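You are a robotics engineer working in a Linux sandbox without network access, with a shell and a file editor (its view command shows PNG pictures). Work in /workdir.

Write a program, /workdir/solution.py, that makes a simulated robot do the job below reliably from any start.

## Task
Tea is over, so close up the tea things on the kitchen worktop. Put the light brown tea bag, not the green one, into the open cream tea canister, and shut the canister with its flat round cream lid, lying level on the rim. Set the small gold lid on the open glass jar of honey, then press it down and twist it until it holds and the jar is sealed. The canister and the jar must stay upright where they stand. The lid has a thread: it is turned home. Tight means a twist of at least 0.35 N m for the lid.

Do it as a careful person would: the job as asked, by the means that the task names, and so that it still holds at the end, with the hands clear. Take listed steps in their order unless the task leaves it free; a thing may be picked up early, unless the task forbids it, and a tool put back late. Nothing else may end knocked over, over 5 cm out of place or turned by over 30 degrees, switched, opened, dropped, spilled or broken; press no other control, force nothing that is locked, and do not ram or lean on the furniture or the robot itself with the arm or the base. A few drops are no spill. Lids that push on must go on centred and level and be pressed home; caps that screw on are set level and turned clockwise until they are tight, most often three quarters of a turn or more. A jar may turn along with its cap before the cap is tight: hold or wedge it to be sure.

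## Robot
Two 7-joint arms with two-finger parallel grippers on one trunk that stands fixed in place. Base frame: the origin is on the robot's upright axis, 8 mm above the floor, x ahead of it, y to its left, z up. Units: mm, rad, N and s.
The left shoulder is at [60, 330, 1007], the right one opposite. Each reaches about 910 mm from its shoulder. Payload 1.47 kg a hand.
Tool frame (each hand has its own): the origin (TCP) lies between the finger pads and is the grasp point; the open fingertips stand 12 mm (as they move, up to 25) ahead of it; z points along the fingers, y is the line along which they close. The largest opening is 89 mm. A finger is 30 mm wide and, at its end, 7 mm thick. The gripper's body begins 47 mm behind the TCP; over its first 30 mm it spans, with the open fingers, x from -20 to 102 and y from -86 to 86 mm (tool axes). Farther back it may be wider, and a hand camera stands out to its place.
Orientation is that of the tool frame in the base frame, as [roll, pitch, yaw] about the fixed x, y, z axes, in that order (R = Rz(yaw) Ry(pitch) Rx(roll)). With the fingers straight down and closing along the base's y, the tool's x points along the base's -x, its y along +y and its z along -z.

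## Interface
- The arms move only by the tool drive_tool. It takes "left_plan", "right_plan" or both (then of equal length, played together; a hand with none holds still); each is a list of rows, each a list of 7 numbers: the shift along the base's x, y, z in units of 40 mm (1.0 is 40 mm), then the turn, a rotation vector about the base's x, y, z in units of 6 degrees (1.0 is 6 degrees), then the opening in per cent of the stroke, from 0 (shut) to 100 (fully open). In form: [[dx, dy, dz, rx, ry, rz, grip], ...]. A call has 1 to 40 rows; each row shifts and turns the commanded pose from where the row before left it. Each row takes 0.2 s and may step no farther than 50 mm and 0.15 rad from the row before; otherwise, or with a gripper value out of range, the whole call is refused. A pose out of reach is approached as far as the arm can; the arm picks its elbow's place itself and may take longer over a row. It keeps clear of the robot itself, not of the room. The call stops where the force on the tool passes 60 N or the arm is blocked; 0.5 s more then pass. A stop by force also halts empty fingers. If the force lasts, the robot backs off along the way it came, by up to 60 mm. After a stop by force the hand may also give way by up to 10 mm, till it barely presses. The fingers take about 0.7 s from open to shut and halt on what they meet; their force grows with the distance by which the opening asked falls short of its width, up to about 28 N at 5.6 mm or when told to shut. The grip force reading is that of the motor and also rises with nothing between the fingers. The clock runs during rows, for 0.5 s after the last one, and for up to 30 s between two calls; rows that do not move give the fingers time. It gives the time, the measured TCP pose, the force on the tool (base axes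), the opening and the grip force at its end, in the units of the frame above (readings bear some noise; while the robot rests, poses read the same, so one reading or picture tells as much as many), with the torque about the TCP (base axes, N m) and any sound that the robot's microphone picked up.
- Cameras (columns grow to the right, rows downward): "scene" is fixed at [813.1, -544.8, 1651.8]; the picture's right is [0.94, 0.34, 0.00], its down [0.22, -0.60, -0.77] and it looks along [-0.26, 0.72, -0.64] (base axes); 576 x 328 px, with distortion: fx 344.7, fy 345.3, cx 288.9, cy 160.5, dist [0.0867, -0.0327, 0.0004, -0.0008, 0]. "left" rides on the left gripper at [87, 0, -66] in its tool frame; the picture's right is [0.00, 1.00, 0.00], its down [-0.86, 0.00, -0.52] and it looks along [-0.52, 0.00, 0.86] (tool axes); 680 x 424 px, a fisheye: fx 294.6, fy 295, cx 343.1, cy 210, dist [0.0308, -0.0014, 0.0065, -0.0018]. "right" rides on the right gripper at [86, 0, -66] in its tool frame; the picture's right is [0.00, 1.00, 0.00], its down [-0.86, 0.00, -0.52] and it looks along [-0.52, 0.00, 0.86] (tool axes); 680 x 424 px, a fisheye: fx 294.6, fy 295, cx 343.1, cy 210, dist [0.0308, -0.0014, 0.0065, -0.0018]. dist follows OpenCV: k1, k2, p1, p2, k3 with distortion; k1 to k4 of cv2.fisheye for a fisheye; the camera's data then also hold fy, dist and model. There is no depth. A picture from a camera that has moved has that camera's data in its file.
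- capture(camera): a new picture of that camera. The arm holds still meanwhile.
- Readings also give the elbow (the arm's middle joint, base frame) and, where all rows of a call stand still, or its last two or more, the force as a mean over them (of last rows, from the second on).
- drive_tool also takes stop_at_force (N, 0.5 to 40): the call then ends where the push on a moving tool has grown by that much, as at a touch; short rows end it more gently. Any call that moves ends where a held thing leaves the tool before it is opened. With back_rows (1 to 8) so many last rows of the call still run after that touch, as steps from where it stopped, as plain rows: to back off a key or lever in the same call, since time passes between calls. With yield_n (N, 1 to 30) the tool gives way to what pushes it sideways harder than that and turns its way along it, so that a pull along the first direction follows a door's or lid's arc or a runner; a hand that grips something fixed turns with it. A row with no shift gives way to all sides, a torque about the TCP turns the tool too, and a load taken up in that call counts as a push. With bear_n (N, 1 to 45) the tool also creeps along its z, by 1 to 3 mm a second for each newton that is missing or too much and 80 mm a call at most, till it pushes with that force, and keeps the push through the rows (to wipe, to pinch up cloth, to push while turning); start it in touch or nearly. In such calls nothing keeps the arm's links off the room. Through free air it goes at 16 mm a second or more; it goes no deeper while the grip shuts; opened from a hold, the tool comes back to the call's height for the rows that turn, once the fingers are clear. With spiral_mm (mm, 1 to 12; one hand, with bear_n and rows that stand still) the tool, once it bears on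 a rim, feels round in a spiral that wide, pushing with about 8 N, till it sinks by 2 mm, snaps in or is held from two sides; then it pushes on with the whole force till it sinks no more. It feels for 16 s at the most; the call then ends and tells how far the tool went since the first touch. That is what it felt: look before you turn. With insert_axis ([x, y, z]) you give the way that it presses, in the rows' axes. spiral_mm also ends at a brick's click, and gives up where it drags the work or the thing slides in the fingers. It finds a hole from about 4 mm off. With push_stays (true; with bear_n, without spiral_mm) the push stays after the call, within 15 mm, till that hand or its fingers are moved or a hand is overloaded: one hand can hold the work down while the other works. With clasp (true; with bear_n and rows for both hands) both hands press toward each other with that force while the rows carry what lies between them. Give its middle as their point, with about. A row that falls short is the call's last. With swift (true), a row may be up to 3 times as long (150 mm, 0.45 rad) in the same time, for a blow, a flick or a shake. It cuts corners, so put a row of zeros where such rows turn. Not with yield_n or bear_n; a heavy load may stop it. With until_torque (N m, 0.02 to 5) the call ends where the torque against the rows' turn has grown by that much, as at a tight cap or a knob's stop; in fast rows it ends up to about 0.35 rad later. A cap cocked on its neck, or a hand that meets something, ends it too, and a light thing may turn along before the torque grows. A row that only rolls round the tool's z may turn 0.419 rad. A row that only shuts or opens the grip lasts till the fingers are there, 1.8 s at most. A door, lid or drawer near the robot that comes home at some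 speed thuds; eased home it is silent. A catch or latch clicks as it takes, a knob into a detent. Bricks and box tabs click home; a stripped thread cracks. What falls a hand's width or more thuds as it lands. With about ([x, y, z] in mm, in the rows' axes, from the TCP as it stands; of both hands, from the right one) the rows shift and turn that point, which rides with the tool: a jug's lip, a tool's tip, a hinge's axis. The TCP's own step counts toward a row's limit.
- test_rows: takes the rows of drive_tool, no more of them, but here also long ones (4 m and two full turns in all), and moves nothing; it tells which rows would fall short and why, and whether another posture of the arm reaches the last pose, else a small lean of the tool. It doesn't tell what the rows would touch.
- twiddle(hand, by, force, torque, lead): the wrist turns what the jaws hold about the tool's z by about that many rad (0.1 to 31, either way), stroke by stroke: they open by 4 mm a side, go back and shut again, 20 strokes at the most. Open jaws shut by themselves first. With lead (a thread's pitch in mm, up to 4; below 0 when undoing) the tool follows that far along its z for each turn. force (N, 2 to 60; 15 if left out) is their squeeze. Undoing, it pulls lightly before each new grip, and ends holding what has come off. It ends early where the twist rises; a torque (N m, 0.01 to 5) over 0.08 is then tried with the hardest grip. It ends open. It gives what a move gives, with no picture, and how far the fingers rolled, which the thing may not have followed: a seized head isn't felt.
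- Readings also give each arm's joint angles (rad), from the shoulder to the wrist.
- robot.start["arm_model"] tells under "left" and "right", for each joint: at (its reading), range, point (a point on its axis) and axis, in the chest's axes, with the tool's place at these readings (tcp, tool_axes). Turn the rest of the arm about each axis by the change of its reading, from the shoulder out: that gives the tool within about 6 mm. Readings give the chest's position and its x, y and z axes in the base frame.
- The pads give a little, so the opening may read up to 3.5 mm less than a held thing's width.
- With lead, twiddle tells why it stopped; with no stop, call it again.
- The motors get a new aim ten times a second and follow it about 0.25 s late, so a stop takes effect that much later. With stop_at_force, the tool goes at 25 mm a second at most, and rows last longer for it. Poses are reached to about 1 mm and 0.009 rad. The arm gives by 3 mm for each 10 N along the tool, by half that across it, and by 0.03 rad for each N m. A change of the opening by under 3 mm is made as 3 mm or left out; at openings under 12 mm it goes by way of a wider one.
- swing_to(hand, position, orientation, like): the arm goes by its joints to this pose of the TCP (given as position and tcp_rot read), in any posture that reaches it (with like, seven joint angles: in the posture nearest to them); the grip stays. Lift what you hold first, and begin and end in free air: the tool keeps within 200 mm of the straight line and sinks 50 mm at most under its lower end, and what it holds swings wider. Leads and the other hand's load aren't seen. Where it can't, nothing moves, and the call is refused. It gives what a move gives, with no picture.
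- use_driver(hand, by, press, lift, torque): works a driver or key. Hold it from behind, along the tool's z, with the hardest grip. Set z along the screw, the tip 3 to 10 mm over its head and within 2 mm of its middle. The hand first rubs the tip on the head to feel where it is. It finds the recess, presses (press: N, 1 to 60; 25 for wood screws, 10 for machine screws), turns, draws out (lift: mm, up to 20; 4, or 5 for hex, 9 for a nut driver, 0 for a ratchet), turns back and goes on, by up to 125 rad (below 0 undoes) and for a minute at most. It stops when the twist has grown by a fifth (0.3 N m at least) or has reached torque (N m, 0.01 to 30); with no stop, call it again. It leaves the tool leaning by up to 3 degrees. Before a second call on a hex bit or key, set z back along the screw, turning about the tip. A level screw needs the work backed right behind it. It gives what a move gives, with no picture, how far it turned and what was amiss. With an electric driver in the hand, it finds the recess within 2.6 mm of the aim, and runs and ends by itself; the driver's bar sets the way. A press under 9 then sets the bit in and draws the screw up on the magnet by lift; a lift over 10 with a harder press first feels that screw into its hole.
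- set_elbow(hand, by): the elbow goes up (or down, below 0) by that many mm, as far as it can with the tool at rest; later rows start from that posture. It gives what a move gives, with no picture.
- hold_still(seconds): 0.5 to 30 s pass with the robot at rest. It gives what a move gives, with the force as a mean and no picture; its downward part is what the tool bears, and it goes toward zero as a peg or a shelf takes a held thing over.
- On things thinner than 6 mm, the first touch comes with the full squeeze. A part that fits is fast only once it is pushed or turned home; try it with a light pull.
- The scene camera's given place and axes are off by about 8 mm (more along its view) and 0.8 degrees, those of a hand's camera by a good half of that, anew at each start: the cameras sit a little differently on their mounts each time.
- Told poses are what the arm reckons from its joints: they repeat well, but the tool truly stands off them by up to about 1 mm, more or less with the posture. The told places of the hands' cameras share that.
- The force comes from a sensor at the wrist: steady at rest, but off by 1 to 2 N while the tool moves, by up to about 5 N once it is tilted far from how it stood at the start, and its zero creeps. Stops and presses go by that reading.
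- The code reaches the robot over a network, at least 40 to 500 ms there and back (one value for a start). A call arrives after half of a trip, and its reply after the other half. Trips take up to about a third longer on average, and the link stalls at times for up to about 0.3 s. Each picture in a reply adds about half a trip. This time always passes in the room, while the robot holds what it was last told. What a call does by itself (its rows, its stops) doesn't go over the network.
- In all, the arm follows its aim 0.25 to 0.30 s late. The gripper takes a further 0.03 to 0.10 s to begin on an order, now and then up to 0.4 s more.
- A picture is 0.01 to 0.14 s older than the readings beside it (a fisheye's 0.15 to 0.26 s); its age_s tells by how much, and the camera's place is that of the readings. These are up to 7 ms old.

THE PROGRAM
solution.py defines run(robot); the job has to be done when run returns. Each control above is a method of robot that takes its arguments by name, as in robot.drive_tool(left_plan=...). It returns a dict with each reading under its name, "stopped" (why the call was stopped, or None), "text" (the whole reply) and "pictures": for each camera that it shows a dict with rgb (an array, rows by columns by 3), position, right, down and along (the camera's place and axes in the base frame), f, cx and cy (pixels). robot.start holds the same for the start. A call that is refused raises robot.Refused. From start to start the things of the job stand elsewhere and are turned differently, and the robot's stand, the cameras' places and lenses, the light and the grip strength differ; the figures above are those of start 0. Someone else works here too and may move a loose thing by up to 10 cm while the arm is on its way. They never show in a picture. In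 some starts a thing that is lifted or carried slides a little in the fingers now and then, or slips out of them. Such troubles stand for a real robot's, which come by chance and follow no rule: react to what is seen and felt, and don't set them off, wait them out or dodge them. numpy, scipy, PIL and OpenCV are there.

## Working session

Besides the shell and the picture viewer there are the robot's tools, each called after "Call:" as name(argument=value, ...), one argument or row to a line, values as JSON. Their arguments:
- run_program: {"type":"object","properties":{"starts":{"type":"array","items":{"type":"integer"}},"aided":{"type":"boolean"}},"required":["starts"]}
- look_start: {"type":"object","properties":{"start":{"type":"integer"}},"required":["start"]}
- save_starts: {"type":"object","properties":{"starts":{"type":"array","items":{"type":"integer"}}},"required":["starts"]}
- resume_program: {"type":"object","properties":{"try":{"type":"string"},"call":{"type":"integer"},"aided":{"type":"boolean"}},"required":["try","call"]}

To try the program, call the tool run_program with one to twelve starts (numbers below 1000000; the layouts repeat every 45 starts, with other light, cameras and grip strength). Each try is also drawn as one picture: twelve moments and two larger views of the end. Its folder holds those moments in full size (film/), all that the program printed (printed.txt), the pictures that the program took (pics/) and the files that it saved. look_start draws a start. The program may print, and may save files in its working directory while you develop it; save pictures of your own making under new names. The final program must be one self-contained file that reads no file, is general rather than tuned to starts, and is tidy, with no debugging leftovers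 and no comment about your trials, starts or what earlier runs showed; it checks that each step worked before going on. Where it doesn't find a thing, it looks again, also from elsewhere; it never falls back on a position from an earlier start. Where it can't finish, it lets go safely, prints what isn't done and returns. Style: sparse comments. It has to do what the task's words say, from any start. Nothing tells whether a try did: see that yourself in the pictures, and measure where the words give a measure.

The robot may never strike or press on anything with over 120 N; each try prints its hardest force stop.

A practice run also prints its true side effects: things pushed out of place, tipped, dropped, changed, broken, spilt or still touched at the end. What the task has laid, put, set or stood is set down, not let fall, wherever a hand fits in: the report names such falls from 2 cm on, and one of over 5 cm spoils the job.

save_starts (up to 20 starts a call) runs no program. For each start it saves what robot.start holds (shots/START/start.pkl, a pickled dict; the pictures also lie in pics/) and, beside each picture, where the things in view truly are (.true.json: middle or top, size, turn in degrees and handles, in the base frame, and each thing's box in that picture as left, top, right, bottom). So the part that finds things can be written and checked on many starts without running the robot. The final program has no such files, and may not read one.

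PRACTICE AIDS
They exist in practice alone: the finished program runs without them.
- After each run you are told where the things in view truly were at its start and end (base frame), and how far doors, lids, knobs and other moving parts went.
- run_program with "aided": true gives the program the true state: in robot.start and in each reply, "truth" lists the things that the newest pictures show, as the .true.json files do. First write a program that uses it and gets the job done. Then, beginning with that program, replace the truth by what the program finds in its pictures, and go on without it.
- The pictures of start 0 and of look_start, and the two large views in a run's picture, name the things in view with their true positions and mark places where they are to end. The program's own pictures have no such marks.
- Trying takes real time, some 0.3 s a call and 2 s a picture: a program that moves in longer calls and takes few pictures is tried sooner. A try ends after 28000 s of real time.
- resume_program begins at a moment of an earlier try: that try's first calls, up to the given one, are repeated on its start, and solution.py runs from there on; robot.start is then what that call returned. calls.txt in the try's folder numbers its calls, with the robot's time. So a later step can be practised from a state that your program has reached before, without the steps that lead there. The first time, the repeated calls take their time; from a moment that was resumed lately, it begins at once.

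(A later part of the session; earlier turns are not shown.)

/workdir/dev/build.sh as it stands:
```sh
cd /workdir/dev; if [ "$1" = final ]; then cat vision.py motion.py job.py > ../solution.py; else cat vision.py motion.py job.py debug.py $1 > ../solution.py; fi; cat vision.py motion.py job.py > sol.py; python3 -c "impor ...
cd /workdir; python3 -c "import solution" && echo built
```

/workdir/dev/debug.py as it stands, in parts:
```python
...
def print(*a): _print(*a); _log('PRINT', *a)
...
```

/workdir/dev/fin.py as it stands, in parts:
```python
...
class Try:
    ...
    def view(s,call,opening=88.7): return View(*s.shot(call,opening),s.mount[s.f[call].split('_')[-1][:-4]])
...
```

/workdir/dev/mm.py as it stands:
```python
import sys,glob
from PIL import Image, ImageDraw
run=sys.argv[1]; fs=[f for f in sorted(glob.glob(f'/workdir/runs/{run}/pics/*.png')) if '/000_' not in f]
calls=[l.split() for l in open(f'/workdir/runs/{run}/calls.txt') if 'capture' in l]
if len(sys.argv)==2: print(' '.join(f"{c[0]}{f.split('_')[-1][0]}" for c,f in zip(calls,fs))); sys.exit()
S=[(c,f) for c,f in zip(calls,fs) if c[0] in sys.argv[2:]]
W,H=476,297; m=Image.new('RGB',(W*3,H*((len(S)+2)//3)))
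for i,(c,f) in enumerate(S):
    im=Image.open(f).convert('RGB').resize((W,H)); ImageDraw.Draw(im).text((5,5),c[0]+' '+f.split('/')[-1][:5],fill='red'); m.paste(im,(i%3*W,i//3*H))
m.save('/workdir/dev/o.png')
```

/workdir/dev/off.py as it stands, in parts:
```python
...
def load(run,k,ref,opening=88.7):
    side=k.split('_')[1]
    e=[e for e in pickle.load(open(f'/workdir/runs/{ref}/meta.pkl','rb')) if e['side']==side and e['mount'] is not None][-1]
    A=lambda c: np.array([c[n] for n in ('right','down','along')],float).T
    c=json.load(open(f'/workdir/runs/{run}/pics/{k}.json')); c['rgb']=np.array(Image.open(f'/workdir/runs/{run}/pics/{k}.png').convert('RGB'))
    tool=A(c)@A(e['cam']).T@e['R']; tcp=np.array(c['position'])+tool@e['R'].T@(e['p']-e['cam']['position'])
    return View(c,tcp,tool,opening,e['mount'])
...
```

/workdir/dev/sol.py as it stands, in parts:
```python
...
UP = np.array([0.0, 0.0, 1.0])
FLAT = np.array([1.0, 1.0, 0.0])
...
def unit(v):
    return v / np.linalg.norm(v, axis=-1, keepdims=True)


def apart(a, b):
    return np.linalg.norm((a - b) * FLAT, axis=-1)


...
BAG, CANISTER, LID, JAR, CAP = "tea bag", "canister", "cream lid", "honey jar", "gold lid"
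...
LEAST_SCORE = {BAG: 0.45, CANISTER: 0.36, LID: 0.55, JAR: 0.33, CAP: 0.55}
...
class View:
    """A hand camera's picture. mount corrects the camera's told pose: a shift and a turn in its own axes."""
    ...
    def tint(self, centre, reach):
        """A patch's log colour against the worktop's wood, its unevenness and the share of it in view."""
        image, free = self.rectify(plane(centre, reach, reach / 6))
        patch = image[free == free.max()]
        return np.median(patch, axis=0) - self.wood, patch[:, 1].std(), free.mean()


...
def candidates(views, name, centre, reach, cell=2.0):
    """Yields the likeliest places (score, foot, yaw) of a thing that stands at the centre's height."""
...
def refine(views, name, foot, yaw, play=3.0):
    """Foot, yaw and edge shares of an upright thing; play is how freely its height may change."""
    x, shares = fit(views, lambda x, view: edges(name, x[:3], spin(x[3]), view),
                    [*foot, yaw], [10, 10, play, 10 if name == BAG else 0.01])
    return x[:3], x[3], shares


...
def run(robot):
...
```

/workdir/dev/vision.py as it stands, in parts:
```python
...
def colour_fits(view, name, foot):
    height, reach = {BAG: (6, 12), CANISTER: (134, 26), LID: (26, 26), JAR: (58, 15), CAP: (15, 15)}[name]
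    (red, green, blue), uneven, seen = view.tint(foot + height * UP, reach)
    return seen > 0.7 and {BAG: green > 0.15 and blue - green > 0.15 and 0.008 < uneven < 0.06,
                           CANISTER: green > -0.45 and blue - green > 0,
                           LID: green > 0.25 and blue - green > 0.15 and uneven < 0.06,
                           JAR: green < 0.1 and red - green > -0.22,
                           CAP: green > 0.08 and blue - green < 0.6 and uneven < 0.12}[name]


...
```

Call:
run_program(
  starts=[20011,21122,22233,23344,24455,25566,26677,27788,28899,30907,31018,32129],
)

```text
start 20011: the program ran to its end; ended at 687 s after 433 calls; force stops 0; side effects: none; picture: runs/103_start20011/film.png
truly, at the start (base frame, mm): breakfast tea bag middle [722.0, 198.0, 917.0], turned 6.0 degrees; tea canister middle [849.0, 231.0, 981.0], turned 6.0 degrees; tea canister lid middle [737.0, 351.0, 927.0], turned 6.0 degrees; clover honey jar middle [897.0, -97.0, 970.0], turned -105.0 degrees
truly, at the end (base frame, mm): tea canister middle [856.0, 231.0, 981.0], turned 5.0 degrees; tea canister lid middle [856.0, 231.0, 1054.0], turned -11.0 degrees; clover honey jar middle [896.0, -97.0, 970.0], turned -106.0 degrees; small glass board middle [774.0, 295.0, 911.0], turned 5.0 degrees
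truly, parts that move: kettle lid turns from 0 (shut) to 82 (open) degrees: -0 at the start, -0 to -0 on the way, -0 at the end; cutlery unit right drawer slides from 0 (shut) to 417 (open) mm: 0 at the start, 0 to 0 on the way, 0 at the end
Trouble: the cream lid slipped out of the fingers
Done. The gold lid took a twist of 0.61 N m.

start 21122: the program ran to its end; ended at 467 s after 270 calls; force stops 0; side effects: none; picture: runs/103_start21122/film.png
truly, at the start (base frame, mm): breakfast tea bag middle [673.0, 247.0, 927.0], turned 3.0 degrees; tea canister middle [802.0, 274.0, 991.0], turned 3.0 degrees; tea canister lid middle [696.0, 399.0, 936.0], turned 3.0 degrees; clover honey jar middle [651.0, -131.0, 980.0], turned -62.0 degrees
truly, at the end (base frame, mm): tea canister middle [809.0, 274.0, 991.0], turned 3.0 degrees; tea canister lid middle [809.0, 274.0, 1063.0], turned -8.0 degrees; clover honey jar middle [649.0, -131.0, 980.0], turned -63.0 degrees; lid middle [649.0, -131.0, 1032.0], turned 40.0 degrees; small glass board middle [729.0, 340.0, 921.0], turned 3.0 degrees; large glass board middle [753.0, -149.0, 921.0], turned 3.0 degrees
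truly, parts that move: kettle lid turns from 0 (shut) to 82 (open) degrees: -0 at the start, -0 to -0 on the way, -0 at the end; cutlery unit right drawer slides from 0 (shut) to 417 (open) mm: 0 at the start, 0 to 0 on the way, 0 at the end; cutlery unit left drawer slides from 0 (shut) to 417 (open) mm: 0 at the start, 0 to 0 on the way, 0 at the end
Done. The gold lid took a twist of 0.73 N m.

start 22233: the program ran to its end; ended at 499 s after 284 calls; force stops 0; side effects: none; picture: runs/103_start22233/film.png
truly, at the start (base frame, mm): breakfast tea bag middle [701.0, 197.0, 917.0], turned -1.0 degrees; tea canister middle [831.0, 215.0, 981.0], turned -1.0 degrees; tea canister lid middle [733.0, 347.0, 927.0], turned -1.0 degrees; clover honey jar middle [649.0, -53.0, 970.0], turned 82.0 degrees
truly, at the end (base frame, mm): tea canister middle [839.0, 213.0, 981.0], turned -2.0 degrees; tea canister lid middle [839.0, 213.0, 1054.0], turned -12.0 degrees; clover honey jar middle [645.0, -53.0, 970.0], turned 81.0 degrees; lid middle [645.0, -53.0, 1023.0], turned 104.0 degrees; small glass board middle [764.0, 288.0, 911.0], turned -1.0 degrees; large glass board middle [755.0, -204.0, 911.0], turned -1.0 degrees
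truly, parts that move: kettle lid turns from 0 (shut) to 82 (open) degrees: -0 at the start, -0 to -0 on the way, -0 at the end; cutlery unit right drawer slides from 0 (shut) to 417 (open) mm: 0 at the start, 0 to 0 on the way, 0 at the end; cutlery unit left drawer slides from 0 (shut) to 417 (open) mm: 0 at the start, 0 to 0 on the way, 0 at the end
Done. The gold lid took a twist of 0.69 N m.

start 23344: the program ran to its end; ended at 585 s after 304 calls; force stops 0; side effects: none; picture: runs/103_start23344/film.png
truly, at the start (base frame, mm): breakfast tea bag middle [621.0, 138.0, 927.0], turned -35.0 degrees; tea canister middle [802.0, 174.0, 991.0], turned 6.0 degrees; tea canister lid middle [689.0, 292.0, 937.0], turned 6.0 degrees; clover honey jar middle [795.0, -145.0, 980.0], turned -30.0 degrees
truly, at the end (base frame, mm): tea canister middle [807.0, 174.0, 991.0], turned 7.0 degrees; tea canister lid middle [807.0, 174.0, 1064.0], turned -2.0 degrees; clover honey jar middle [791.0, -146.0, 980.0], turned -30.0 degrees; small glass board middle [725.0, 235.0, 921.0], turned 6.0 degrees; lid middle [791.0, -146.0, 1033.0], turned 110.0 degrees; large glass board middle [779.0, -252.0, 921.0], turned 6.0 degrees
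truly, parts that move: kettle lid turns from 0 (shut) to 82 (open) degrees: -0 at the start, -0 to -0 on the way, -0 at the end; cutlery unit right drawer slides from 0 (shut) to 417 (open) mm: 0 at the start, 0 to 0 on the way, 0 at the end
Done. The gold lid took a twist of 0.70 N m.

start 24455: the program ran to its end; ended at 495 s after 280 calls; force stops 0; side effects: none; picture: runs/103_start24455/film.png
truly, at the start (base frame, mm): breakfast tea bag middle [633.0, 57.0, 926.0], turned -6.0 degrees; tea canister middle [765.0, 64.0, 990.0], turned -6.0 degrees; tea canister lid middle [678.0, 203.0, 935.0], turned -6.0 degrees; clover honey jar middle [584.0, -185.0, 979.0], turned -139.0 degrees
truly, at the end (base frame, mm): tea canister middle [772.0, 62.0, 990.0], turned -5.0 degrees; tea canister lid middle [772.0, 62.0, 1062.0], turned -14.0 degrees; clover honey jar middle [582.0, -184.0, 979.0], turned -141.0 degrees; lid middle [582.0, -184.0, 1031.0], turned 98.0 degrees; large glass board middle [654.0, -348.0, 920.0], turned -6.0 degrees; small glass board middle [703.0, 140.0, 920.0], turned -6.0 degrees
truly, parts that move: kettle lid turns from 0 (shut) to 82 (open) degrees: -0 at the start, -0 to -0 on the way, -0 at the end; cutlery unit right drawer slides from 0 (shut) to 417 (open) mm: 0 at the start, 0 to 0 on the way, 0 at the end
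Done. The gold lid took a twist of 0.74 N m.

start 25566: the program ran to its end; ended at 507 s after 291 calls; force stops 0; side effects: none; picture: runs/103_start25566/film.png
truly, at the start (base frame, mm): breakfast tea bag middle [644.0, 131.0, 928.0], turned 4.0 degrees; tea canister middle [772.0, 160.0, 992.0], turned 4.0 degrees; tea canister lid middle [663.0, 283.0, 937.0], turned 4.0 degrees; clover honey jar middle [660.0, -177.0, 981.0], turned -32.0 degrees
truly, at the end (base frame, mm): tea canister middle [777.0, 160.0, 992.0], turned 4.0 degrees; tea canister lid middle [777.0, 160.0, 1064.0], turned -5.0 degrees; clover honey jar middle [657.0, -177.0, 981.0], turned -33.0 degrees; lid middle [657.0, -177.0, 1034.0], turned 109.0 degrees; small glass board middle [698.0, 225.0, 922.0], turned 4.0 degrees; large glass board middle [733.0, -264.0, 922.0], turned 4.0 degrees; kettle lid middle [946.0, 389.0, 1134.0], turned to -0.0 degrees (shut 0.0, open 82.0)
truly, parts that move: kettle lid turns from 0 (shut) to 82 (open) degrees: -0 at the start, -0 to -0 on the way, -0 at the end; cutlery unit right drawer slides from 0 (shut) to 417 (open) mm: 0 at the start, 0 to 0 on the way, 0 at the end; cutlery unit left drawer slides from 0 (shut) to 417 (open) mm: 0 at the start, 0 to 0 on the way, 0 at the end
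Done. The gold lid took a twist of 0.68 N m.

start 26677: the program ran to its end; ended at 502 s after 290 calls; force stops 0; side effects: none; picture: runs/103_start26677/film.png
truly, at the start (base frame, mm): breakfast tea bag middle [577.0, -369.0, 919.0], turned -47.0 degrees; tea canister middle [681.0, -450.0, 983.0], turned -47.0 degrees; tea canister lid middle [708.0, -288.0, 928.0], turned -47.0 degrees; clover honey jar middle [496.0, -667.0, 972.0], turned -79.0 degrees; lid middle [304.0, -691.0, 923.0], turned -47.0 degrees; large glass board middle [325.0, -685.0, 913.0], turned -47.0 degrees
truly, at the end (base frame, mm): breakfast tea bag middle [686.0, -453.0, 923.0], turned -12.0 degrees; tea canister middle [687.0, -453.0, 983.0], turned -48.0 degrees; tea canister lid middle [687.0, -453.0, 1055.0], turned -62.0 degrees; clover honey jar middle [496.0, -674.0, 972.0], turned -90.0 degrees; small glass board middle [685.0, -351.0, 913.0], turned -47.0 degrees; brown mug middle [751.0, -626.0, 1185.0], turned -117.0 degrees; lid middle [496.0, -674.0, 1024.0], turned 53.0 degrees; white mug middle [771.0, -605.0, 995.0], turned -142.0 degrees
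truly, parts that move: front right ring knob turns from 0 (shut) to 165 (open) degrees: 0 at the start, 0 to 0 on the way, 0 at the end; top oven dial turns from 0 (shut) to 200 (open) degrees: 0 at the start, 0 to 0 on the way, 0 at the end; kettle lid turns from 0 (shut) to 82 (open) degrees: -0 at the start, -0 to -0 on the way, -0 at the end; cutlery unit right drawer slides from 0 (shut) to 417 (open) mm: 0 at the start, 0 to 0 on the way, 0 at the end; kettle switch turns from 0 (shut) to 14 (open) degrees: -0 at the start, -0 to -0 on the way, -0 at the end
Done. The gold lid took a twist of 0.49 N m.

start 27788: the program ran to its end; ended at 562 s after 319 calls; force stops 0; side effects: none; picture: runs/103_start27788/film.png
truly, at the start (base frame, mm): breakfast tea bag middle [678.0, 266.0, 909.0], turned 6.0 degrees; tea canister middle [805.0, 299.0, 973.0], turned 6.0 degrees; tea canister lid middle [692.0, 418.0, 918.0], turned 6.0 degrees; clover honey jar middle [834.0, -41.0, 962.0], turned -38.0 degrees
truly, at the end (base frame, mm): tea canister middle [814.0, 300.0, 973.0], turned 5.0 degrees; tea canister lid middle [814.0, 300.0, 1045.0], turned -3.0 degrees; clover honey jar middle [834.0, -41.0, 962.0], turned -38.0 degrees; small glass board middle [730.0, 362.0, 903.0], turned 6.0 degrees
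truly, parts that move: kettle lid turns from 0 (shut) to 82 (open) degrees: -0 at the start, -0 to -0 on the way, -0 at the end; cutlery unit right drawer slides from 0 (shut) to 417 (open) mm: 0 at the start, 0 to 0 on the way, 0 at the end; cutlery unit left drawer slides from 0 (shut) to 417 (open) mm: 0 at the start, 0 to 0 on the way, 0 at the end
Trouble: the cream lid slipped out of the fingers
Done. The gold lid took a twist of 0.71 N m.

start 28899: the program ran to its end; ended at 583 s after 302 calls; force stops 0; side effects: none; picture: runs/103_start28899/film.png
truly, at the start (base frame, mm): breakfast tea bag middle [664.0, 177.0, 912.0], turned 2.0 degrees; tea canister middle [793.0, 202.0, 976.0], turned 2.0 degrees; tea canister lid middle [688.0, 328.0, 921.0], turned 2.0 degrees; clover honey jar middle [732.0, -47.0, 965.0], turned -59.0 degrees
truly, at the end (base frame, mm): tea canister middle [797.0, 201.0, 976.0], turned 2.0 degrees; tea canister lid middle [797.0, 201.0, 1048.0], turned -8.0 degrees; clover honey jar middle [729.0, -47.0, 965.0], turned -62.0 degrees; small glass board middle [720.0, 270.0, 906.0], turned 2.0 degrees; large glass board middle [739.0, -220.0, 906.0], turned 2.0 degrees; lid middle [729.0, -47.0, 1017.0], turned 103.0 degrees
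truly, parts that move: kettle lid turns from 0 (shut) to 82 (open) degrees: -0 at the start, -0 to -0 on the way, -0 at the end; cutlery unit right drawer slides from 0 (shut) to 417 (open) mm: 0 at the start, 0 to 0 on the way, 0 at the end
Done. The gold lid took a twist of 0.80 N m.

start 30907: the program ran to its end; ended at 513 s after 288 calls; force stops 0; side effects: none; picture: runs/103_start30907/film.png
truly, at the start (base frame, mm): breakfast tea bag middle [578.0, -369.0, 919.0], turned -47.0 degrees; tea canister middle [681.0, -450.0, 983.0], turned -47.0 degrees; tea canister lid middle [708.0, -288.0, 928.0], turned -47.0 degrees; clover honey jar middle [496.0, -667.0, 972.0], turned -79.0 degrees
truly, at the end (base frame, mm): breakfast tea bag middle [686.0, -452.0, 923.0], turned -12.0 degrees; tea canister middle [689.0, -453.0, 983.0], turned -47.0 degrees; tea canister lid middle [689.0, -453.0, 1055.0], turned -60.0 degrees; clover honey jar middle [494.0, -668.0, 972.0], turned -84.0 degrees; small glass board middle [684.0, -351.0, 913.0], turned -47.0 degrees; brown mug middle [751.0, -625.0, 1185.0], turned -117.0 degrees; lid middle [494.0, -668.0, 1024.0], turned 53.0 degrees; white mug middle [771.0, -605.0, 995.0], turned -142.0 degrees
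truly, parts that move: front right ring knob turns from 0 (shut) to 165 (open) degrees: 0 at the start, 0 to 0 on the way, 0 at the end; top oven dial turns from 0 (shut) to 200 (open) degrees: 0 at the start, 0 to 0 on the way, 0 at the end; kettle lid turns from 0 (shut) to 82 (open) degrees: -0 at the start, -0 to -0 on the way, -0 at the end; cutlery unit right drawer slides from 0 (shut) to 417 (open) mm: 0 at the start, 0 to 0 on the way, 0 at the end; kettle switch turns from 0 (shut) to 14 (open) degrees: -0 at the start, -0 to -0 on the way, -0 at the end
Done. The gold lid took a twist of 0.54 N m.

start 31018: the program ran to its end; ended at 475 s after 271 calls; force stops 0; side effects: none; picture: runs/103_start31018/film.png
truly, at the start (base frame, mm): breakfast tea bag middle [684.0, 182.0, 913.0], turned -1.0 degrees; tea canister middle [815.0, 201.0, 977.0], turned -1.0 degrees; tea canister lid middle [716.0, 332.0, 922.0], turned -1.0 degrees; clover honey jar middle [713.0, -41.0, 966.0], turned -58.0 degrees
truly, at the end (base frame, mm): tea canister middle [817.0, 201.0, 977.0], turned -2.0 degrees; tea canister lid middle [817.0, 201.0, 1049.0], turned -11.0 degrees; clover honey jar middle [712.0, -41.0, 966.0], turned -59.0 degrees; small glass board middle [745.0, 271.0, 907.0], turned -1.0 degrees; large glass board middle [740.0, -219.0, 907.0], turned -1.0 degrees; lid middle [712.0, -41.0, 1018.0], turned 103.0 degrees
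truly, parts that move: kettle lid turns from 0 (shut) to 82 (open) degrees: -0 at the start, -0 to -0 on the way, -0 at the end; cutlery unit right drawer slides from 0 (shut) to 417 (open) mm: 0 at the start, 0 to 0 on the way, 0 at the end; cutlery unit left drawer slides from 0 (shut) to 417 (open) mm: 0 at the start, 0 to 0 on the way, 0 at the end
Done. The gold lid took a twist of 0.76 N m.

start 32129: the program ran to its end; ended at 567 s after 325 calls; force stops 0; side effects: none; picture: runs/103_start32129/film.png
truly, at the start (base frame, mm): breakfast tea bag middle [732.0, 242.0, 918.0], turned -1.0 degrees; tea canister middle [863.0, 260.0, 982.0], turned -1.0 degrees; tea canister lid middle [765.0, 391.0, 927.0], turned -1.0 degrees; clover honey jar middle [767.0, -24.0, 971.0], turned -66.0 degrees
truly, at the end (base frame, mm): tea canister middle [867.0, 260.0, 982.0], turned 0.0 degrees; tea canister lid middle [867.0, 260.0, 1054.0], turned -10.0 degrees; clover honey jar middle [763.0, -24.0, 971.0], turned -67.0 degrees; small glass board middle [794.0, 331.0, 912.0], turned -1.0 degrees; lid middle [763.0, -24.0, 1023.0], turned 102.0 degrees; large glass board middle [785.0, -159.0, 912.0], turned -1.0 degrees
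truly, parts that move: kettle lid turns from 0 (shut) to 82 (open) degrees: -0 at the start, -0 to -0 on the way, -0 at the end; cutlery unit right drawer slides from 0 (shut) to 417 (open) mm: 0 at the start, 0 to 0 on the way, 0 at the end; cutlery unit left drawer slides from 0 (shut) to 417 (open) mm: 0 at the start, 0 to 0 on the way, 0 at the end
Trouble: the cream lid slipped out of the fingers
Done. The gold lid took a twist of 0.53 N m.
```

```bash
cd /workdir/dev; cat > chk.py <<'E'
import glob,json,cv2,numpy as np
C={20011:(849,231),21122:(802,274),22233:(831,215),23344:(802,174),24455:(765,64),25566:(772,160),26677:(681,-450),27788:(805,299),28899:(793,202),30907:(681,-450),31018:(815,201),32129:(863,260)}
ims=[]
def add(f,s):
    im=cv2.resize(cv2.imread(f)[90:330,223:463],(200,200)); cv2.putText(im,str(s),(2,14),0,.5,(255,0,0),1); ims.append(im)
for s,c in C.items():
    fs=[f for f in sorted(glob.glob(f'/workdir/runs/103_start{s}/pics/*.png')) if '/000_' not in f]; last=None
    for f in fs:
        j=json.load(open(f[:-3]+'json'))
        if abs(j['right'][2])>.5: break
        if np.hypot(*(np.array(j['position'][:2])-c))<45 and j['along'][2]<-.95: last=f
    add(last,s)
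for s in 20011,27788: add(sorted(glob.glob(f'/workdir/runs/103_start{s}/pics/*.png'))[-1],s)
cv2.imwrite('o.png',np.vstack([np.hstack(ims[:7]),np.hstack(ims[7:])]))
E
python3 chk.py; cmp ../solution.py final_v103.py && echo same; grep -nE "open\(|pickle|truth|_log|/workdir" ../solution.py; grep -n "#" ../solution.py | cut -c1-150 | sed -E 's/^([0-9]+):.*#/\1 #/'
```

```text
same
44 # radius, height
49 # Outline, its outward normals, its height over the foot, and 1 if brighter inside, -1 if darker, 0 if either.
57 # radius, height
60 # wood grain and floor tiles also form squares, but of lower quality
62 # Silhouette edges of a finger, from the middle of its pad's front edge.
72 # ---------------------------------------------------------------- seeing
259 # the gold lid mirrors the hand, so it may be darker than what lies around it
331 # ---------------------------------------------------------------- moving
505 # ---------------------------------------------------------------- the job
507 # N m: the twist that the gold lid needs, and that which it is given
508 # height of a lid's foot over its vessel's when it is home
510 # heading and lean
512 # How a held thing can shift: its pivot, the spread of its shifts and tilts, and guesses (forward, across, up, droop).
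537 # the held thing's foot and axes in the tool frame
538 # for an arm that holds something: its pose and opening at the pick
539 # jaws with far to go may flick the cream lid away
590 # ---- finding things
675 # ---- choosing and making grips
753 # ---- carrying
836 # ---- tea bag
871 # ---- cream lid
884 # else the lid has sagged on the way down
956 # ---- gold lid
1028 # mere fingertips squeeze the jar away unless its lid is held
1061 # the pads may slip before the twist is firm
1125 # the finger runs off a lid that is still loose
1128 # the cant and the push have to ease together, or the jar tips
```

View /workdir/dev/o.png

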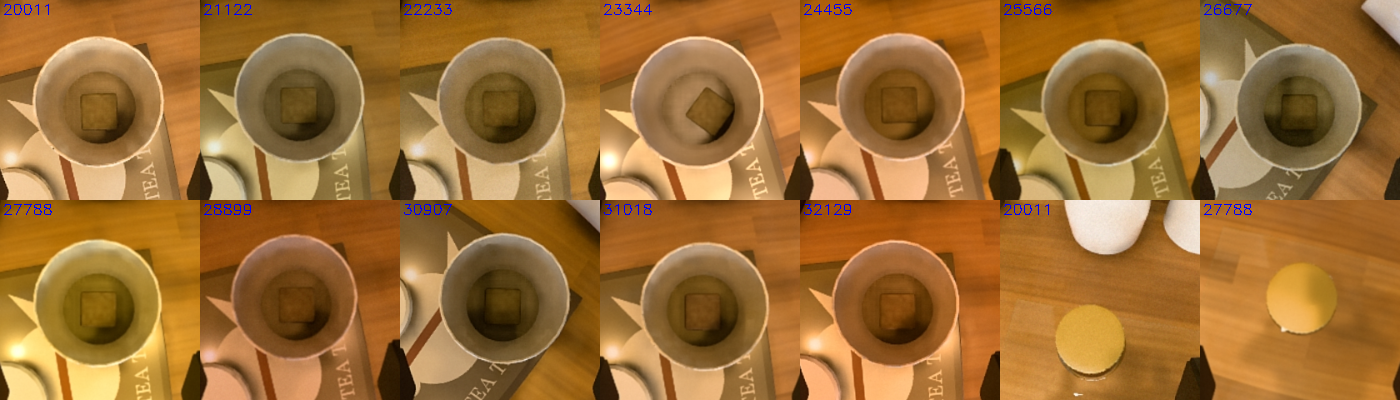

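Call:
run_program(
  starts=[40006,41117,42228,43339,44440,45551,46662,47773,48884,49995,51106,52219],
)

```text
start 40006: the program ran to its end; ended at 489 s after 309 calls; force stops 0; side effects: none; picture: runs/104_start40006/film.png
truly, at the start (base frame, mm): breakfast tea bag middle [615.0, -384.0, 914.0], turned -50.0 degrees; tea canister middle [715.0, -470.0, 978.0], turned -50.0 degrees; tea canister lid middle [750.0, -310.0, 924.0], turned -50.0 degrees; clover honey jar middle [504.0, -610.0, 967.0], turned 160.0 degrees; lid middle [326.0, -692.0, 918.0], turned -50.0 degrees; large glass board middle [348.0, -687.0, 908.0], turned -50.0 degrees
truly, at the end (base frame, mm): breakfast tea bag middle [716.0, -469.0, 919.0], turned -12.0 degrees; tea canister middle [723.0, -470.0, 978.0], turned -50.0 degrees; tea canister lid middle [723.0, -470.0, 1051.0], turned -63.0 degrees; clover honey jar middle [498.0, -612.0, 967.0], turned 159.0 degrees; lid middle [498.0, -612.0, 1020.0], turned 59.0 degrees; small glass board middle [723.0, -372.0, 908.0], turned -50.0 degrees; brown mug middle [776.0, -649.0, 1180.0], turned -120.0 degrees
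truly, parts that move: front right ring knob turns from 0 (shut) to 165 (open) degrees: 0 at the start, 0 to 0 on the way, 0 at the end; back right ring knob turns from 0 (shut) to 165 (open) degrees: 0 at the start, 0 to 0 on the way, 0 at the end; top oven dial turns from 0 (shut) to 200 (open) degrees: 0 at the start, 0 to 0 on the way, 0 at the end; kettle lid turns from 0 (shut) to 82 (open) degrees: -0 at the start, -0 to -0 on the way, -0 at the end; cutlery unit right drawer slides from 0 (shut) to 417 (open) mm: 0 at the start, 0 to 0 on the way, 0 at the end; cutlery unit left drawer slides from 0 (shut) to 417 (open) mm: 0 at the start, 0 to 0 on the way, 0 at the end
Done. The gold lid took a twist of 0.53 N m.

start 41117: the program ran to its end; ended at 507 s after 287 calls; force stops 0; side effects: none; picture: runs/104_start41117/film.png
truly, at the start (base frame, mm): breakfast tea bag middle [683.0, 225.0, 924.0], turned 3.0 degrees; tea canister middle [812.0, 251.0, 988.0], turned 3.0 degrees; tea canister lid middle [706.0, 376.0, 934.0], turned 3.0 degrees; clover honey jar middle [678.0, -95.0, 977.0], turned -146.0 degrees
truly, at the end (base frame, mm): tea canister middle [817.0, 249.0, 988.0], turned 2.0 degrees; tea canister lid middle [818.0, 249.0, 1061.0], turned -8.0 degrees; clover honey jar middle [674.0, -96.0, 977.0], turned -148.0 degrees; lid middle [674.0, -96.0, 1030.0], turned 111.0 degrees; small glass board middle [739.0, 317.0, 918.0], turned 3.0 degrees; large glass board middle [763.0, -172.0, 918.0], turned 3.0 degrees
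truly, parts that move: kettle lid turns from 0 (shut) to 82 (open) degrees: -0 at the start, -0 to -0 on the way, -0 at the end; cutlery unit right drawer slides from 0 (shut) to 417 (open) mm: 0 at the start, 0 to 0 on the way, 0 at the end; cutlery unit left drawer slides from 0 (shut) to 417 (open) mm: 0 at the start, 0 to 0 on the way, 0 at the end
Done. The gold lid took a twist of 0.72 N m.

start 42228: the program ran to its end; ended at 520 s after 312 calls; force stops 0; side effects: none; picture: runs/104_start42228/film.png
truly, at the start (base frame, mm): breakfast tea bag middle [665.0, 73.0, 910.0], turned -5.0 degrees; tea canister middle [796.0, 82.0, 974.0], turned -5.0 degrees; tea canister lid middle [707.0, 220.0, 920.0], turned -5.0 degrees; clover honey jar middle [688.0, -251.0, 963.0], turned 122.0 degrees
truly, at the end (base frame, mm): tea canister middle [804.0, 77.0, 974.0], turned -4.0 degrees; tea canister lid middle [804.0, 77.0, 1047.0], turned -13.0 degrees; clover honey jar middle [685.0, -251.0, 963.0], turned 122.0 degrees; lid middle [685.0, -251.0, 1016.0], turned 72.0 degrees; large glass board middle [692.0, -331.0, 904.0], turned -5.0 degrees; small glass board middle [733.0, 157.0, 904.0], turned -5.0 degrees
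truly, parts that move: kettle lid turns from 0 (shut) to 82 (open) degrees: -0 at the start, -0 to -0 on the way, -0 at the end; cutlery unit right drawer slides from 0 (shut) to 417 (open) mm: 0 at the start, 0 to 0 on the way, 0 at the end; cutlery unit left drawer slides from 0 (shut) to 417 (open) mm: 0 at the start, 0 to 0 on the way, 0 at the end
Done. The gold lid took a twist of 0.76 N m.

start 43339: the program ran to its end; ended at 568 s after 312 calls; force stops 0; side effects: none; picture: runs/104_start43339/film.png
truly, at the start (base frame, mm): breakfast tea bag middle [638.0, 115.0, 909.0], turned -2.0 degrees; tea canister middle [768.0, 131.0, 973.0], turned -2.0 degrees; tea canister lid middle [673.0, 264.0, 919.0], turned -2.0 degrees; clover honey jar middle [735.0, -198.0, 962.0], turned -52.0 degrees
truly, at the end (base frame, mm): tea canister middle [774.0, 132.0, 973.0], turned -3.0 degrees; tea canister lid middle [774.0, 132.0, 1046.0], turned -37.0 degrees; clover honey jar middle [733.0, -197.0, 962.0], turned -47.0 degrees; lid middle [733.0, -197.0, 1015.0], turned 104.0 degrees; large glass board middle [684.0, -287.0, 903.0], turned -2.0 degrees; small glass board middle [697.0, 204.0, 903.0], turned -1.0 degrees
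truly, parts that move: kettle lid turns from 0 (shut) to 82 (open) degrees: -0 at the start, -0 to -0 on the way, -0 at the end; cutlery unit right drawer slides from 0 (shut) to 417 (open) mm: 0 at the start, 0 to 0 on the way, 0 at the end
Trouble: the jaws missed the cream lid
Done. The gold lid took a twist of 0.65 N m.

start 44440: the program ran to its end; ended at 479 s after 270 calls; force stops 0; side effects: none; picture: runs/104_start44440/film.png
truly, at the start (base frame, mm): breakfast tea bag middle [695.0, 104.0, 920.0], turned -3.0 degrees; tea canister middle [826.0, 118.0, 984.0], turned -3.0 degrees; tea canister lid middle [732.0, 253.0, 929.0], turned -3.0 degrees; clover honey jar middle [646.0, -119.0, 973.0], turned -84.0 degrees
truly, at the end (base frame, mm): tea canister middle [835.0, 116.0, 984.0], turned -3.0 degrees; tea canister lid middle [835.0, 116.0, 1056.0], turned -12.0 degrees; clover honey jar middle [644.0, -118.0, 973.0], turned -86.0 degrees; lid middle [644.0, -118.0, 1025.0], turned 105.0 degrees; large glass board middle [737.0, -300.0, 914.0], turned -3.0 degrees; small glass board middle [760.0, 191.0, 914.0], turned -3.0 degrees
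truly, parts that move: kettle lid turns from 0 (shut) to 82 (open) degrees: -0 at the start, -0 to -0 on the way, -0 at the end; cutlery unit right drawer slides from 0 (shut) to 417 (open) mm: 0 at the start, 0 to 0 on the way, 0 at the end; cutlery unit left drawer slides from 0 (shut) to 417 (open) mm: 0 at the start, 0 to 0 on the way, 0 at the end
Done. The gold lid took a twist of 0.72 N m.

start 45551: the program ran to its end; ended at 511 s after 299 calls; force stops 0; side effects: none; picture: runs/104_start45551/film.png
truly, at the start (base frame, mm): breakfast tea bag middle [686.0, 150.0, 924.0], turned 2.0 degrees; tea canister middle [816.0, 175.0, 988.0], turned 2.0 degrees; tea canister lid middle [710.0, 301.0, 933.0], turned 2.0 degrees; clover honey jar middle [677.0, -168.0, 977.0], turned -108.0 degrees
truly, at the end (base frame, mm): tea canister middle [820.0, 176.0, 988.0], turned 2.0 degrees; tea canister lid middle [820.0, 175.0, 1060.0], turned -6.0 degrees; clover honey jar middle [672.0, -168.0, 977.0], turned -111.0 degrees; lid middle [672.0, -168.0, 1029.0], turned 102.0 degrees; small glass board middle [743.0, 242.0, 918.0], turned 2.0 degrees; large glass board middle [763.0, -247.0, 918.0], turned 2.0 degrees
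truly, parts that move: kettle lid turns from 0 (shut) to 82 (open) degrees: -0 at the start, -0 to -0 on the way, -0 at the end; cutlery unit right drawer slides from 0 (shut) to 417 (open) mm: 0 at the start, 0 to 0 on the way, 0 at the end; cutlery unit left drawer slides from 0 (shut) to 417 (open) mm: 0 at the start, 0 to 0 on the way, 0 at the end
Done. The gold lid took a twist of 0.62 N m.

start 46662: the program ran to its end; ended at 841 s after 471 calls; force stops 0; side effects: none; picture: runs/104_start46662/film.png
truly, at the start (base frame, mm): breakfast tea bag middle [676.0, 303.0, 923.0], turned 7.0 degrees; tea canister middle [802.0, 339.0, 987.0], turned 7.0 degrees; tea canister lid middle [687.0, 456.0, 933.0], turned 7.0 degrees; clover honey jar middle [686.0, 50.0, 976.0], turned -137.0 degrees
truly, at the end (base frame, mm): tea canister middle [809.0, 337.0, 987.0], turned 6.0 degrees; tea canister lid middle [810.0, 337.0, 1060.0], turned -3.0 degrees; clover honey jar middle [680.0, 53.0, 976.0], turned -138.0 degrees; lid middle [680.0, 53.0, 1029.0], turned 115.0 degrees; small glass board middle [725.0, 400.0, 917.0], turned 7.0 degrees
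truly, parts that move: kettle lid turns from 0 (shut) to 82 (open) degrees: -0 at the start, -0 to -0 on the way, -0 at the end; cutlery unit right drawer slides from 0 (shut) to 417 (open) mm: 0 at the start, 0 to 0 on the way, 0 at the end; cutlery unit left drawer slides from 0 (shut) to 417 (open) mm: 0 at the start, 0 to 0 on the way, 0 at the end
Trouble: cannot find the gold lid
Trouble: cannot find the gold lid
Trouble: cannot find the gold lid
Done. The gold lid took a twist of 0.68 N m.

start 47773: the program ran to its end; ended at 446 s after 277 calls; force stops 0; side effects: none; picture: runs/104_start47773/film.png
truly, at the start (base frame, mm): breakfast tea bag middle [578.0, 126.0, 916.0], turned 171.0 degrees; tea canister middle [766.0, 121.0, 980.0], turned 0.0 degrees; tea canister lid middle [665.0, 251.0, 926.0], turned 0.0 degrees; clover honey jar middle [598.0, -280.0, 969.0], turned -90.0 degrees
truly, at the end (base frame, mm): tea canister middle [773.0, 119.0, 980.0], turned 0.0 degrees; tea canister lid middle [773.0, 119.0, 1053.0], turned -8.0 degrees; clover honey jar middle [597.0, -280.0, 969.0], turned -90.0 degrees; lid middle [597.0, -280.0, 1022.0], turned 16.0 degrees; large glass board middle [697.0, -299.0, 910.0], turned 0.0 degrees; small glass board middle [696.0, 191.0, 910.0], turned 0.0 degrees
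truly, parts that move: kettle lid turns from 0 (shut) to 82 (open) degrees: -0 at the start, -0 to -0 on the way, -0 at the end; cutlery unit right drawer slides from 0 (shut) to 417 (open) mm: 0 at the start, 0 to 0 on the way, 0 at the end; kettle switch turns from 0 (shut) to 14 (open) degrees: -0 at the start, -0 to -0 on the way, -0 at the end
Done. The gold lid took a twist of 0.78 N m.

start 48884: the program ran to its end; ended at 504 s after 296 calls; force stops 0; side effects: none; picture: runs/104_start48884/film.png
truly, at the start (base frame, mm): breakfast tea bag middle [673.0, 191.0, 909.0], turned 3.0 degrees; tea canister middle [802.0, 217.0, 973.0], turned 3.0 degrees; tea canister lid middle [696.0, 342.0, 918.0], turned 3.0 degrees; clover honey jar middle [722.0, -78.0, 962.0], turned -71.0 degrees
truly, at the end (base frame, mm): tea canister middle [808.0, 217.0, 973.0], turned 2.0 degrees; tea canister lid middle [808.0, 217.0, 1045.0], turned -6.0 degrees; clover honey jar middle [718.0, -78.0, 962.0], turned -71.0 degrees; lid middle [718.0, -78.0, 1014.0], turned 103.0 degrees; small glass board middle [729.0, 284.0, 903.0], turned 3.0 degrees; large glass board middle [754.0, -206.0, 903.0], turned 3.0 degrees
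truly, parts that move: kettle lid turns from 0 (shut) to 82 (open) degrees: -0 at the start, -0 to -0 on the way, -0 at the end; cutlery unit right drawer slides from 0 (shut) to 417 (open) mm: 0 at the start, 0 to 0 on the way, 0 at the end; cutlery unit left drawer slides from 0 (shut) to 417 (open) mm: 0 at the start, 0 to 0 on the way, 0 at the end
Done. The gold lid took a twist of 0.77 N m.

start 49995: the program ran to its end; ended at 563 s after 291 calls; force stops 0; side effects: none; picture: runs/104_start49995/film.png
truly, at the start (base frame, mm): breakfast tea bag middle [681.0, 265.0, 910.0], turned 7.0 degrees; tea canister middle [808.0, 300.0, 974.0], turned 7.0 degrees; tea canister lid middle [693.0, 418.0, 920.0], turned 7.0 degrees; clover honey jar middle [734.0, -45.0, 963.0], turned -123.0 degrees
truly, at the end (base frame, mm): tea canister middle [817.0, 302.0, 974.0], turned 6.0 degrees; tea canister lid middle [817.0, 302.0, 1047.0], turned -4.0 degrees; clover honey jar middle [733.0, -44.0, 963.0], turned -124.0 degrees; small glass board middle [731.0, 363.0, 904.0], turned 7.0 degrees; lid middle [733.0, -44.0, 1016.0], turned 78.0 degrees
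truly, parts that move: kettle lid turns from 0 (shut) to 82 (open) degrees: -0 at the start, -0 to -0 on the way, -0 at the end; cutlery unit right drawer slides from 0 (shut) to 417 (open) mm: 0 at the start, 0 to 0 on the way, 0 at the end; kettle switch turns from 0 (shut) to 14 (open) degrees: -0 at the start, -0 to -0 on the way, -0 at the end; cutlery unit left drawer slides from 0 (shut) to 417 (open) mm: 0 at the start, 0 to 0 on the way, 0 at the end
Done. The gold lid took a twist of 0.77 N m.

start 51106: the program ran to its end; ended at 715 s after 430 calls; force stops 0; side effects: none; picture: runs/104_start51106/film.png
truly, at the start (base frame, mm): breakfast tea bag middle [722.0, 198.0, 917.0], turned 6.0 degrees; tea canister middle [849.0, 231.0, 981.0], turned 6.0 degrees; tea canister lid middle [737.0, 351.0, 927.0], turned 6.0 degrees; clover honey jar middle [897.0, -97.0, 970.0], turned -105.0 degrees
truly, at the end (base frame, mm): tea canister middle [854.0, 227.0, 981.0], turned 7.0 degrees; tea canister lid middle [854.0, 227.0, 1054.0], turned -2.0 degrees; clover honey jar middle [895.0, -98.0, 970.0], turned -108.0 degrees; small glass board middle [773.0, 293.0, 911.0], turned 6.0 degrees
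truly, parts that move: kettle lid turns from 0 (shut) to 82 (open) degrees: -0 at the start, -0 to -0 on the way, -0 at the end; cutlery unit right drawer slides from 0 (shut) to 417 (open) mm: 0 at the start, 0 to 0 on the way, 0 at the end
Done. The gold lid took a twist of 0.67 N m.

start 52219: the program ran to its end; ended at 451 s after 277 calls; force stops 0; side effects: none; picture: runs/104_start52219/film.png
truly, at the start (base frame, mm): breakfast tea bag middle [603.0, 173.0, 914.0], turned 4.0 degrees; tea canister middle [731.0, 201.0, 978.0], turned 4.0 degrees; tea canister lid middle [623.0, 325.0, 923.0], turned 4.0 degrees; clover honey jar middle [586.0, -181.0, 967.0], turned -117.0 degrees
truly, at the end (base frame, mm): tea canister middle [740.0, 201.0, 978.0], turned 3.0 degrees; tea canister lid middle [740.0, 201.0, 1050.0], turned -7.0 degrees; clover honey jar middle [584.0, -180.0, 967.0], turned -114.0 degrees; lid middle [584.0, -180.0, 1019.0], turned 43.0 degrees; small glass board middle [659.0, 266.0, 908.0], turned 3.0 degrees; large glass board middle [689.0, -222.0, 908.0], turned 4.0 degrees; kettle lid middle [906.0, 429.0, 1120.0], turned to -0.0 degrees (shut 0.0, open 82.0)
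truly, parts that move: kettle lid turns from 0 (shut) to 82 (open) degrees: -0 at the start, -0 to -0 on the way, -0 at the end; cutlery unit right drawer slides from 0 (shut) to 417 (open) mm: 0 at the start, 0 to 0 on the way, 0 at the end
Done. The gold lid took a twist of 0.66 N m.
```

```bash
cd /workdir/dev; sed -i 's/^C=.*/C={40006:(715,-470),41117:(812,251),42228:(796,82),43339:(768,131),44440:(826,118),45551:(816,175),46662:(802,339),47773:(766,121),48884:(802,217),49995:(808,300),51106:(849,231),52219:(731,201)}/; s/103_start/104_start/g; s/in 20011,27788/in 51106,46662/' chk.py; python3 chk.py; cp o.png o1.png; python3 mm.py 104_start46662
```

```text
3l 5l 7l 10r 12r 14r 17r 20l 23l 25l 27l 29l 32l 35l 44l 52l 54l 56l 58l 61l 66l 69l 71l 74l 77l 84l 86l 91l 106l 108l 136r 138r 140r 142r 144r 146r 148r 150r 152r 154r 156r 158r 162l 164l 166l 168l 170l 172l 176r 178r 180r 182r 184r 186r 188r 190r 192r 194r 196r 198r 202l 204l 206l 208l 210l 212l 216r 218r 220r 222r 224r 226r 228r 230r 232r 234r 236r 238r 243l 245l 247l 249l 251l 253l 257r 259r 261r 263r 265r 267r 269r 271r 273r 275r 278r 282r 291r 307l 309l 317l 321l 448l 450l 452l 454l
```

View /workdir/dev/o1.png

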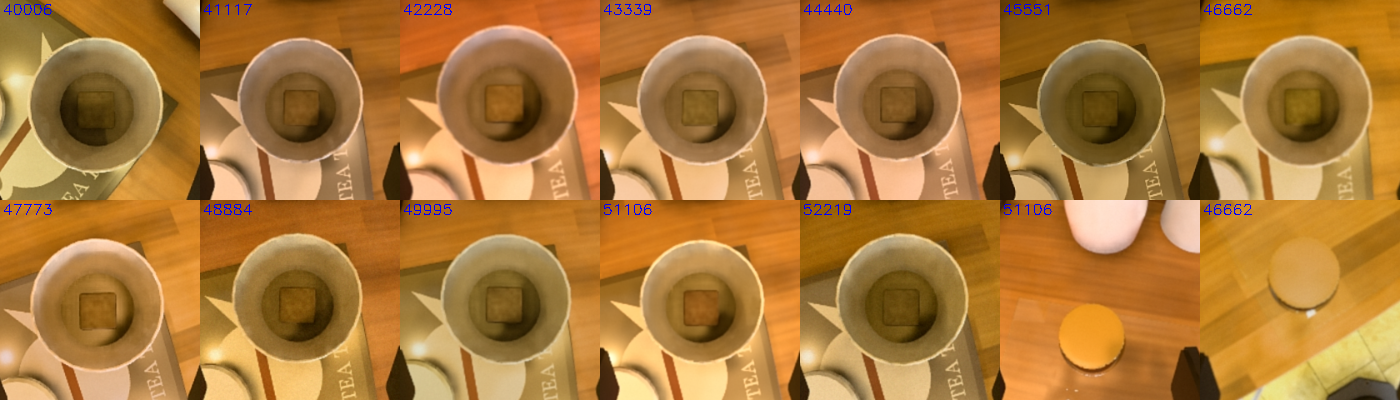

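Call:
save_starts(
  starts=[46662],
)

```text
shots/46662: start.pkl, pics/000_scene.true.json, pics/000_right.true.json, pics/000_left.true.json
```

```bash
cd /workdir/dev; cat > t46.py <<'E'
import sol
from fin import *
np.set_printoptions(precision=2)
t=Try('104_start46662'); sol.LEAST_SCORE[CAP]=0.38
for a,z in (140,920),(144,920),(148,920),(152,920),(156,920),(273,920),(307,1024),(448,1024):
    vs=[t.view(a),t.view(a+2)]
    for sc,f,y in list(candidates(vs,CAP,vs[1].eye*FLAT+z*UP,160))[:2]:
        f,_,sh=refine(vs,CAP,f,0); print(a,'%.2f'%sc,f.round(),sh,[np.r_[v.tint(f+15*UP,15)] for v in vs])
E
python3 t46.py
```

```text
140 0.67 [ 776. -108.  920.] [0.92 0.91] [array([0.2 , 0.33, 1.08, 0.01, 1.  ], dtype=float32), array([0.18, 0.31, 1.01, 0.02, 1.  ], dtype=float32)]
144 0.87 [ 776. -108.  920.] [0.79 0.81] [array([0.17, 0.25, 0.71, 0.  , 1.  ], dtype=float32), array([0.13, 0.21, 0.47, 0.01, 1.  ], dtype=float32)]
144 0.41 [516. -97. 920.] [0.   0.57] [array([-1.08, -0.93, -0.26,  0.14,  0.  ], dtype=float32), array([-0.92, -0.68,  0.23,  0.25,  0.72], dtype=float32)]
148 0.67 [ 776. -108.  919.] [0.9  0.96] [array([0.19, 0.33, 1.07, 0.01, 1.  ], dtype=float32), array([0.18, 0.31, 1.01, 0.02, 1.  ], dtype=float32)]
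152 0.83 [ 776. -108.  920.] [0.86 0.94] [array([0.14, 0.29, 0.94, 0.01, 1.  ], dtype=float32), array([0.16, 0.28, 0.88, 0.01, 1.  ], dtype=float32)]
156 0.79 [ 776. -107.  918.] [0.85 0.99] [array([0.19, 0.35, 1.14, 0.01, 1.  ], dtype=float32), array([0.19, 0.32, 1.04, 0.02, 1.  ], dtype=float32)]
273 0.84 [ 776. -107.  919.] [0.74 1.  ] [array([0.18, 0.29, 0.93, 0.01, 1.  ], dtype=float32), array([0.17, 0.28, 0.87, 0.01, 1.  ], dtype=float32)]
307 0.58 [ 685.   51. 1025.] [0.83 0.67] [array([0.1 , 0.18, 0.6 , 0.01, 1.  ], dtype=float32), array([0.12, 0.24, 0.9 , 0.12, 1.  ], dtype=float32)]
307 0.47 [ 756.  226. 1025.] [0.43 0.39] [array([0.17, 0.4 , 1.41, 0.09, 1.  ], dtype=float32), array([0.16, 0.4 , 1.44, 0.08, 1.  ], dtype=float32)]
448 0.51 [ 681.   53. 1022.] [0.86 0.58] [array([0.1 , 0.19, 0.63, 0.01, 1.  ], dtype=float32), array([0.09, 0.21, 0.74, 0.12, 1.  ], dtype=float32)]
448 0.49 [ 756.  232. 1023.] [0.47 0.37] [array([0.18, 0.42, 1.43, 0.07, 1.  ], dtype=float32), array([0.16, 0.39, 1.4 , 0.05, 1.  ], dtype=float32)]
```

```bash
cd /workdir/dev; cat > capcol.py <<'E'
import pickle,glob,os
from sol import *
from multiprocessing import Pool
cv2.setNumThreads(1); np.set_printoptions(precision=2,suppress=True,linewidth=200)
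def job(run):
    m=pickle.load(open(run+'/meta.pkl','rb'))
    fs=sorted(f for f in glob.glob(run+'/pics/*.png') if '/000_' not in f)
    mount={e['side']:e['mount'] for e in m if e['mount'] is not None}
    K=[e['foot'] for e in m if CAP in e['foot'] and CANISTER in e['foot'] and JAR in e['foot']]
    if len(mount)<2 or not K or [e['side'] for e in m[:6]]!=['left']*3+['right']*3: return []
    def V(i):
        e=m[i]; return View({**e['cam'],'rgb':cv2.imread(fs[i])[:,:,::-1].copy()},e['p'],e['R'],e['opening'],mount[e['side']])
    z=K[0][CANISTER][2]; far=[V(i) for i in (0,1,3,4)]
    sets=[('far',far,np.array([600,0,z]),750),('one',far[1:2],np.array([600,0,z]),750)]
    P=[i for i in range(len(m)-1) if all('views_of' in m[k]['tag'] and m[k]['opening']>80 for k in (i,i+1))]
    for i in P[::5]: vs=[V(i),V(i+1)]; sets.append(('near',vs,vs[1].eye*FLAT+z*UP,300))
    out=[]
    for kind,views,c,r in sets:
      for score,foot,yaw in candidates(views,CAP,c,r):
        steep=sorted(views,key=lambda v:-unit(v.eye-foot)[2]*v.tint(foot+15*UP,20)[2])[:3]
        T=[v.tint(foot+15*UP,15) for v in steep[:2]]; b=[t[0][2]-t[0][1] for t in T if t[2]>.7 and t[0][1]>.08 and t[1]<.12]
        if b:
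            foot,yaw,sh=refine(steep,CAP,foot,yaw,3 if len(steep)>1 else .3)
            if sh.max()>0.62: out.append(dict(run=run[14:],kind=kind,ok=min(apart(foot,k[CAP]) for k in K)<12,q=score*sh.max(),b=min(b),rel=foot-K[0][CANISTER],jar=apart(foot,K[0][JAR])))
    return out
R=sorted({d['run'] for d in pickle.load(open('bagset.pkl','rb'))})
D=sum(Pool(2).map(job,R),[])
T=[d for d in D if d['ok']]; print(len(T),np.percentile([d['b'] for d in T],(0,50,90,99,100)),np.percentile([d['q'] for d in T],(0,1,5,50)))
F=[d for d in D if not d['ok']]; print(len(F),sum(d['b']>=.6 for d in F))
for d in sorted(F,key=lambda d:-d['b'])[:12]: print(d['run'],d['kind'],'%.2f %.2f'%(d['q'],d['b']),d['rel'].round(),int(d['jar']))
E
time timeout 575 python3 capcol.py
```

```text
286 [-0.57  0.03  0.23  0.52  1.16] [0.39 0.47 0.56 0.74]
3 1
038_start114 near 0.40 0.61 [-6.  8.  1.] 337
040_start121 one 0.41 0.51 [  53. -342.    0.] 14
045_start235 one 0.37 0.43 [-59. 557.  -0.] 794
real	1m31.214s
user	2m52.040s
sys	0m1.609s
```

```bash
cd /workdir/dev; sed -i 's/CAP: green > 0.08 and blue - green < 0.6 and uneven < 0.12/CAP: green > 0.08 and uneven < 0.12/' vision.py; sh build.sh final; cp ../solution.py final_v105.py; diff final_v103.py final_v105.py
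```

```text
built
287c287
<                            CAP: green > 0.08 and blue - green < 0.6 and uneven < 0.12}[name]
---
>                            CAP: green > 0.08 and uneven < 0.12}[name]
```

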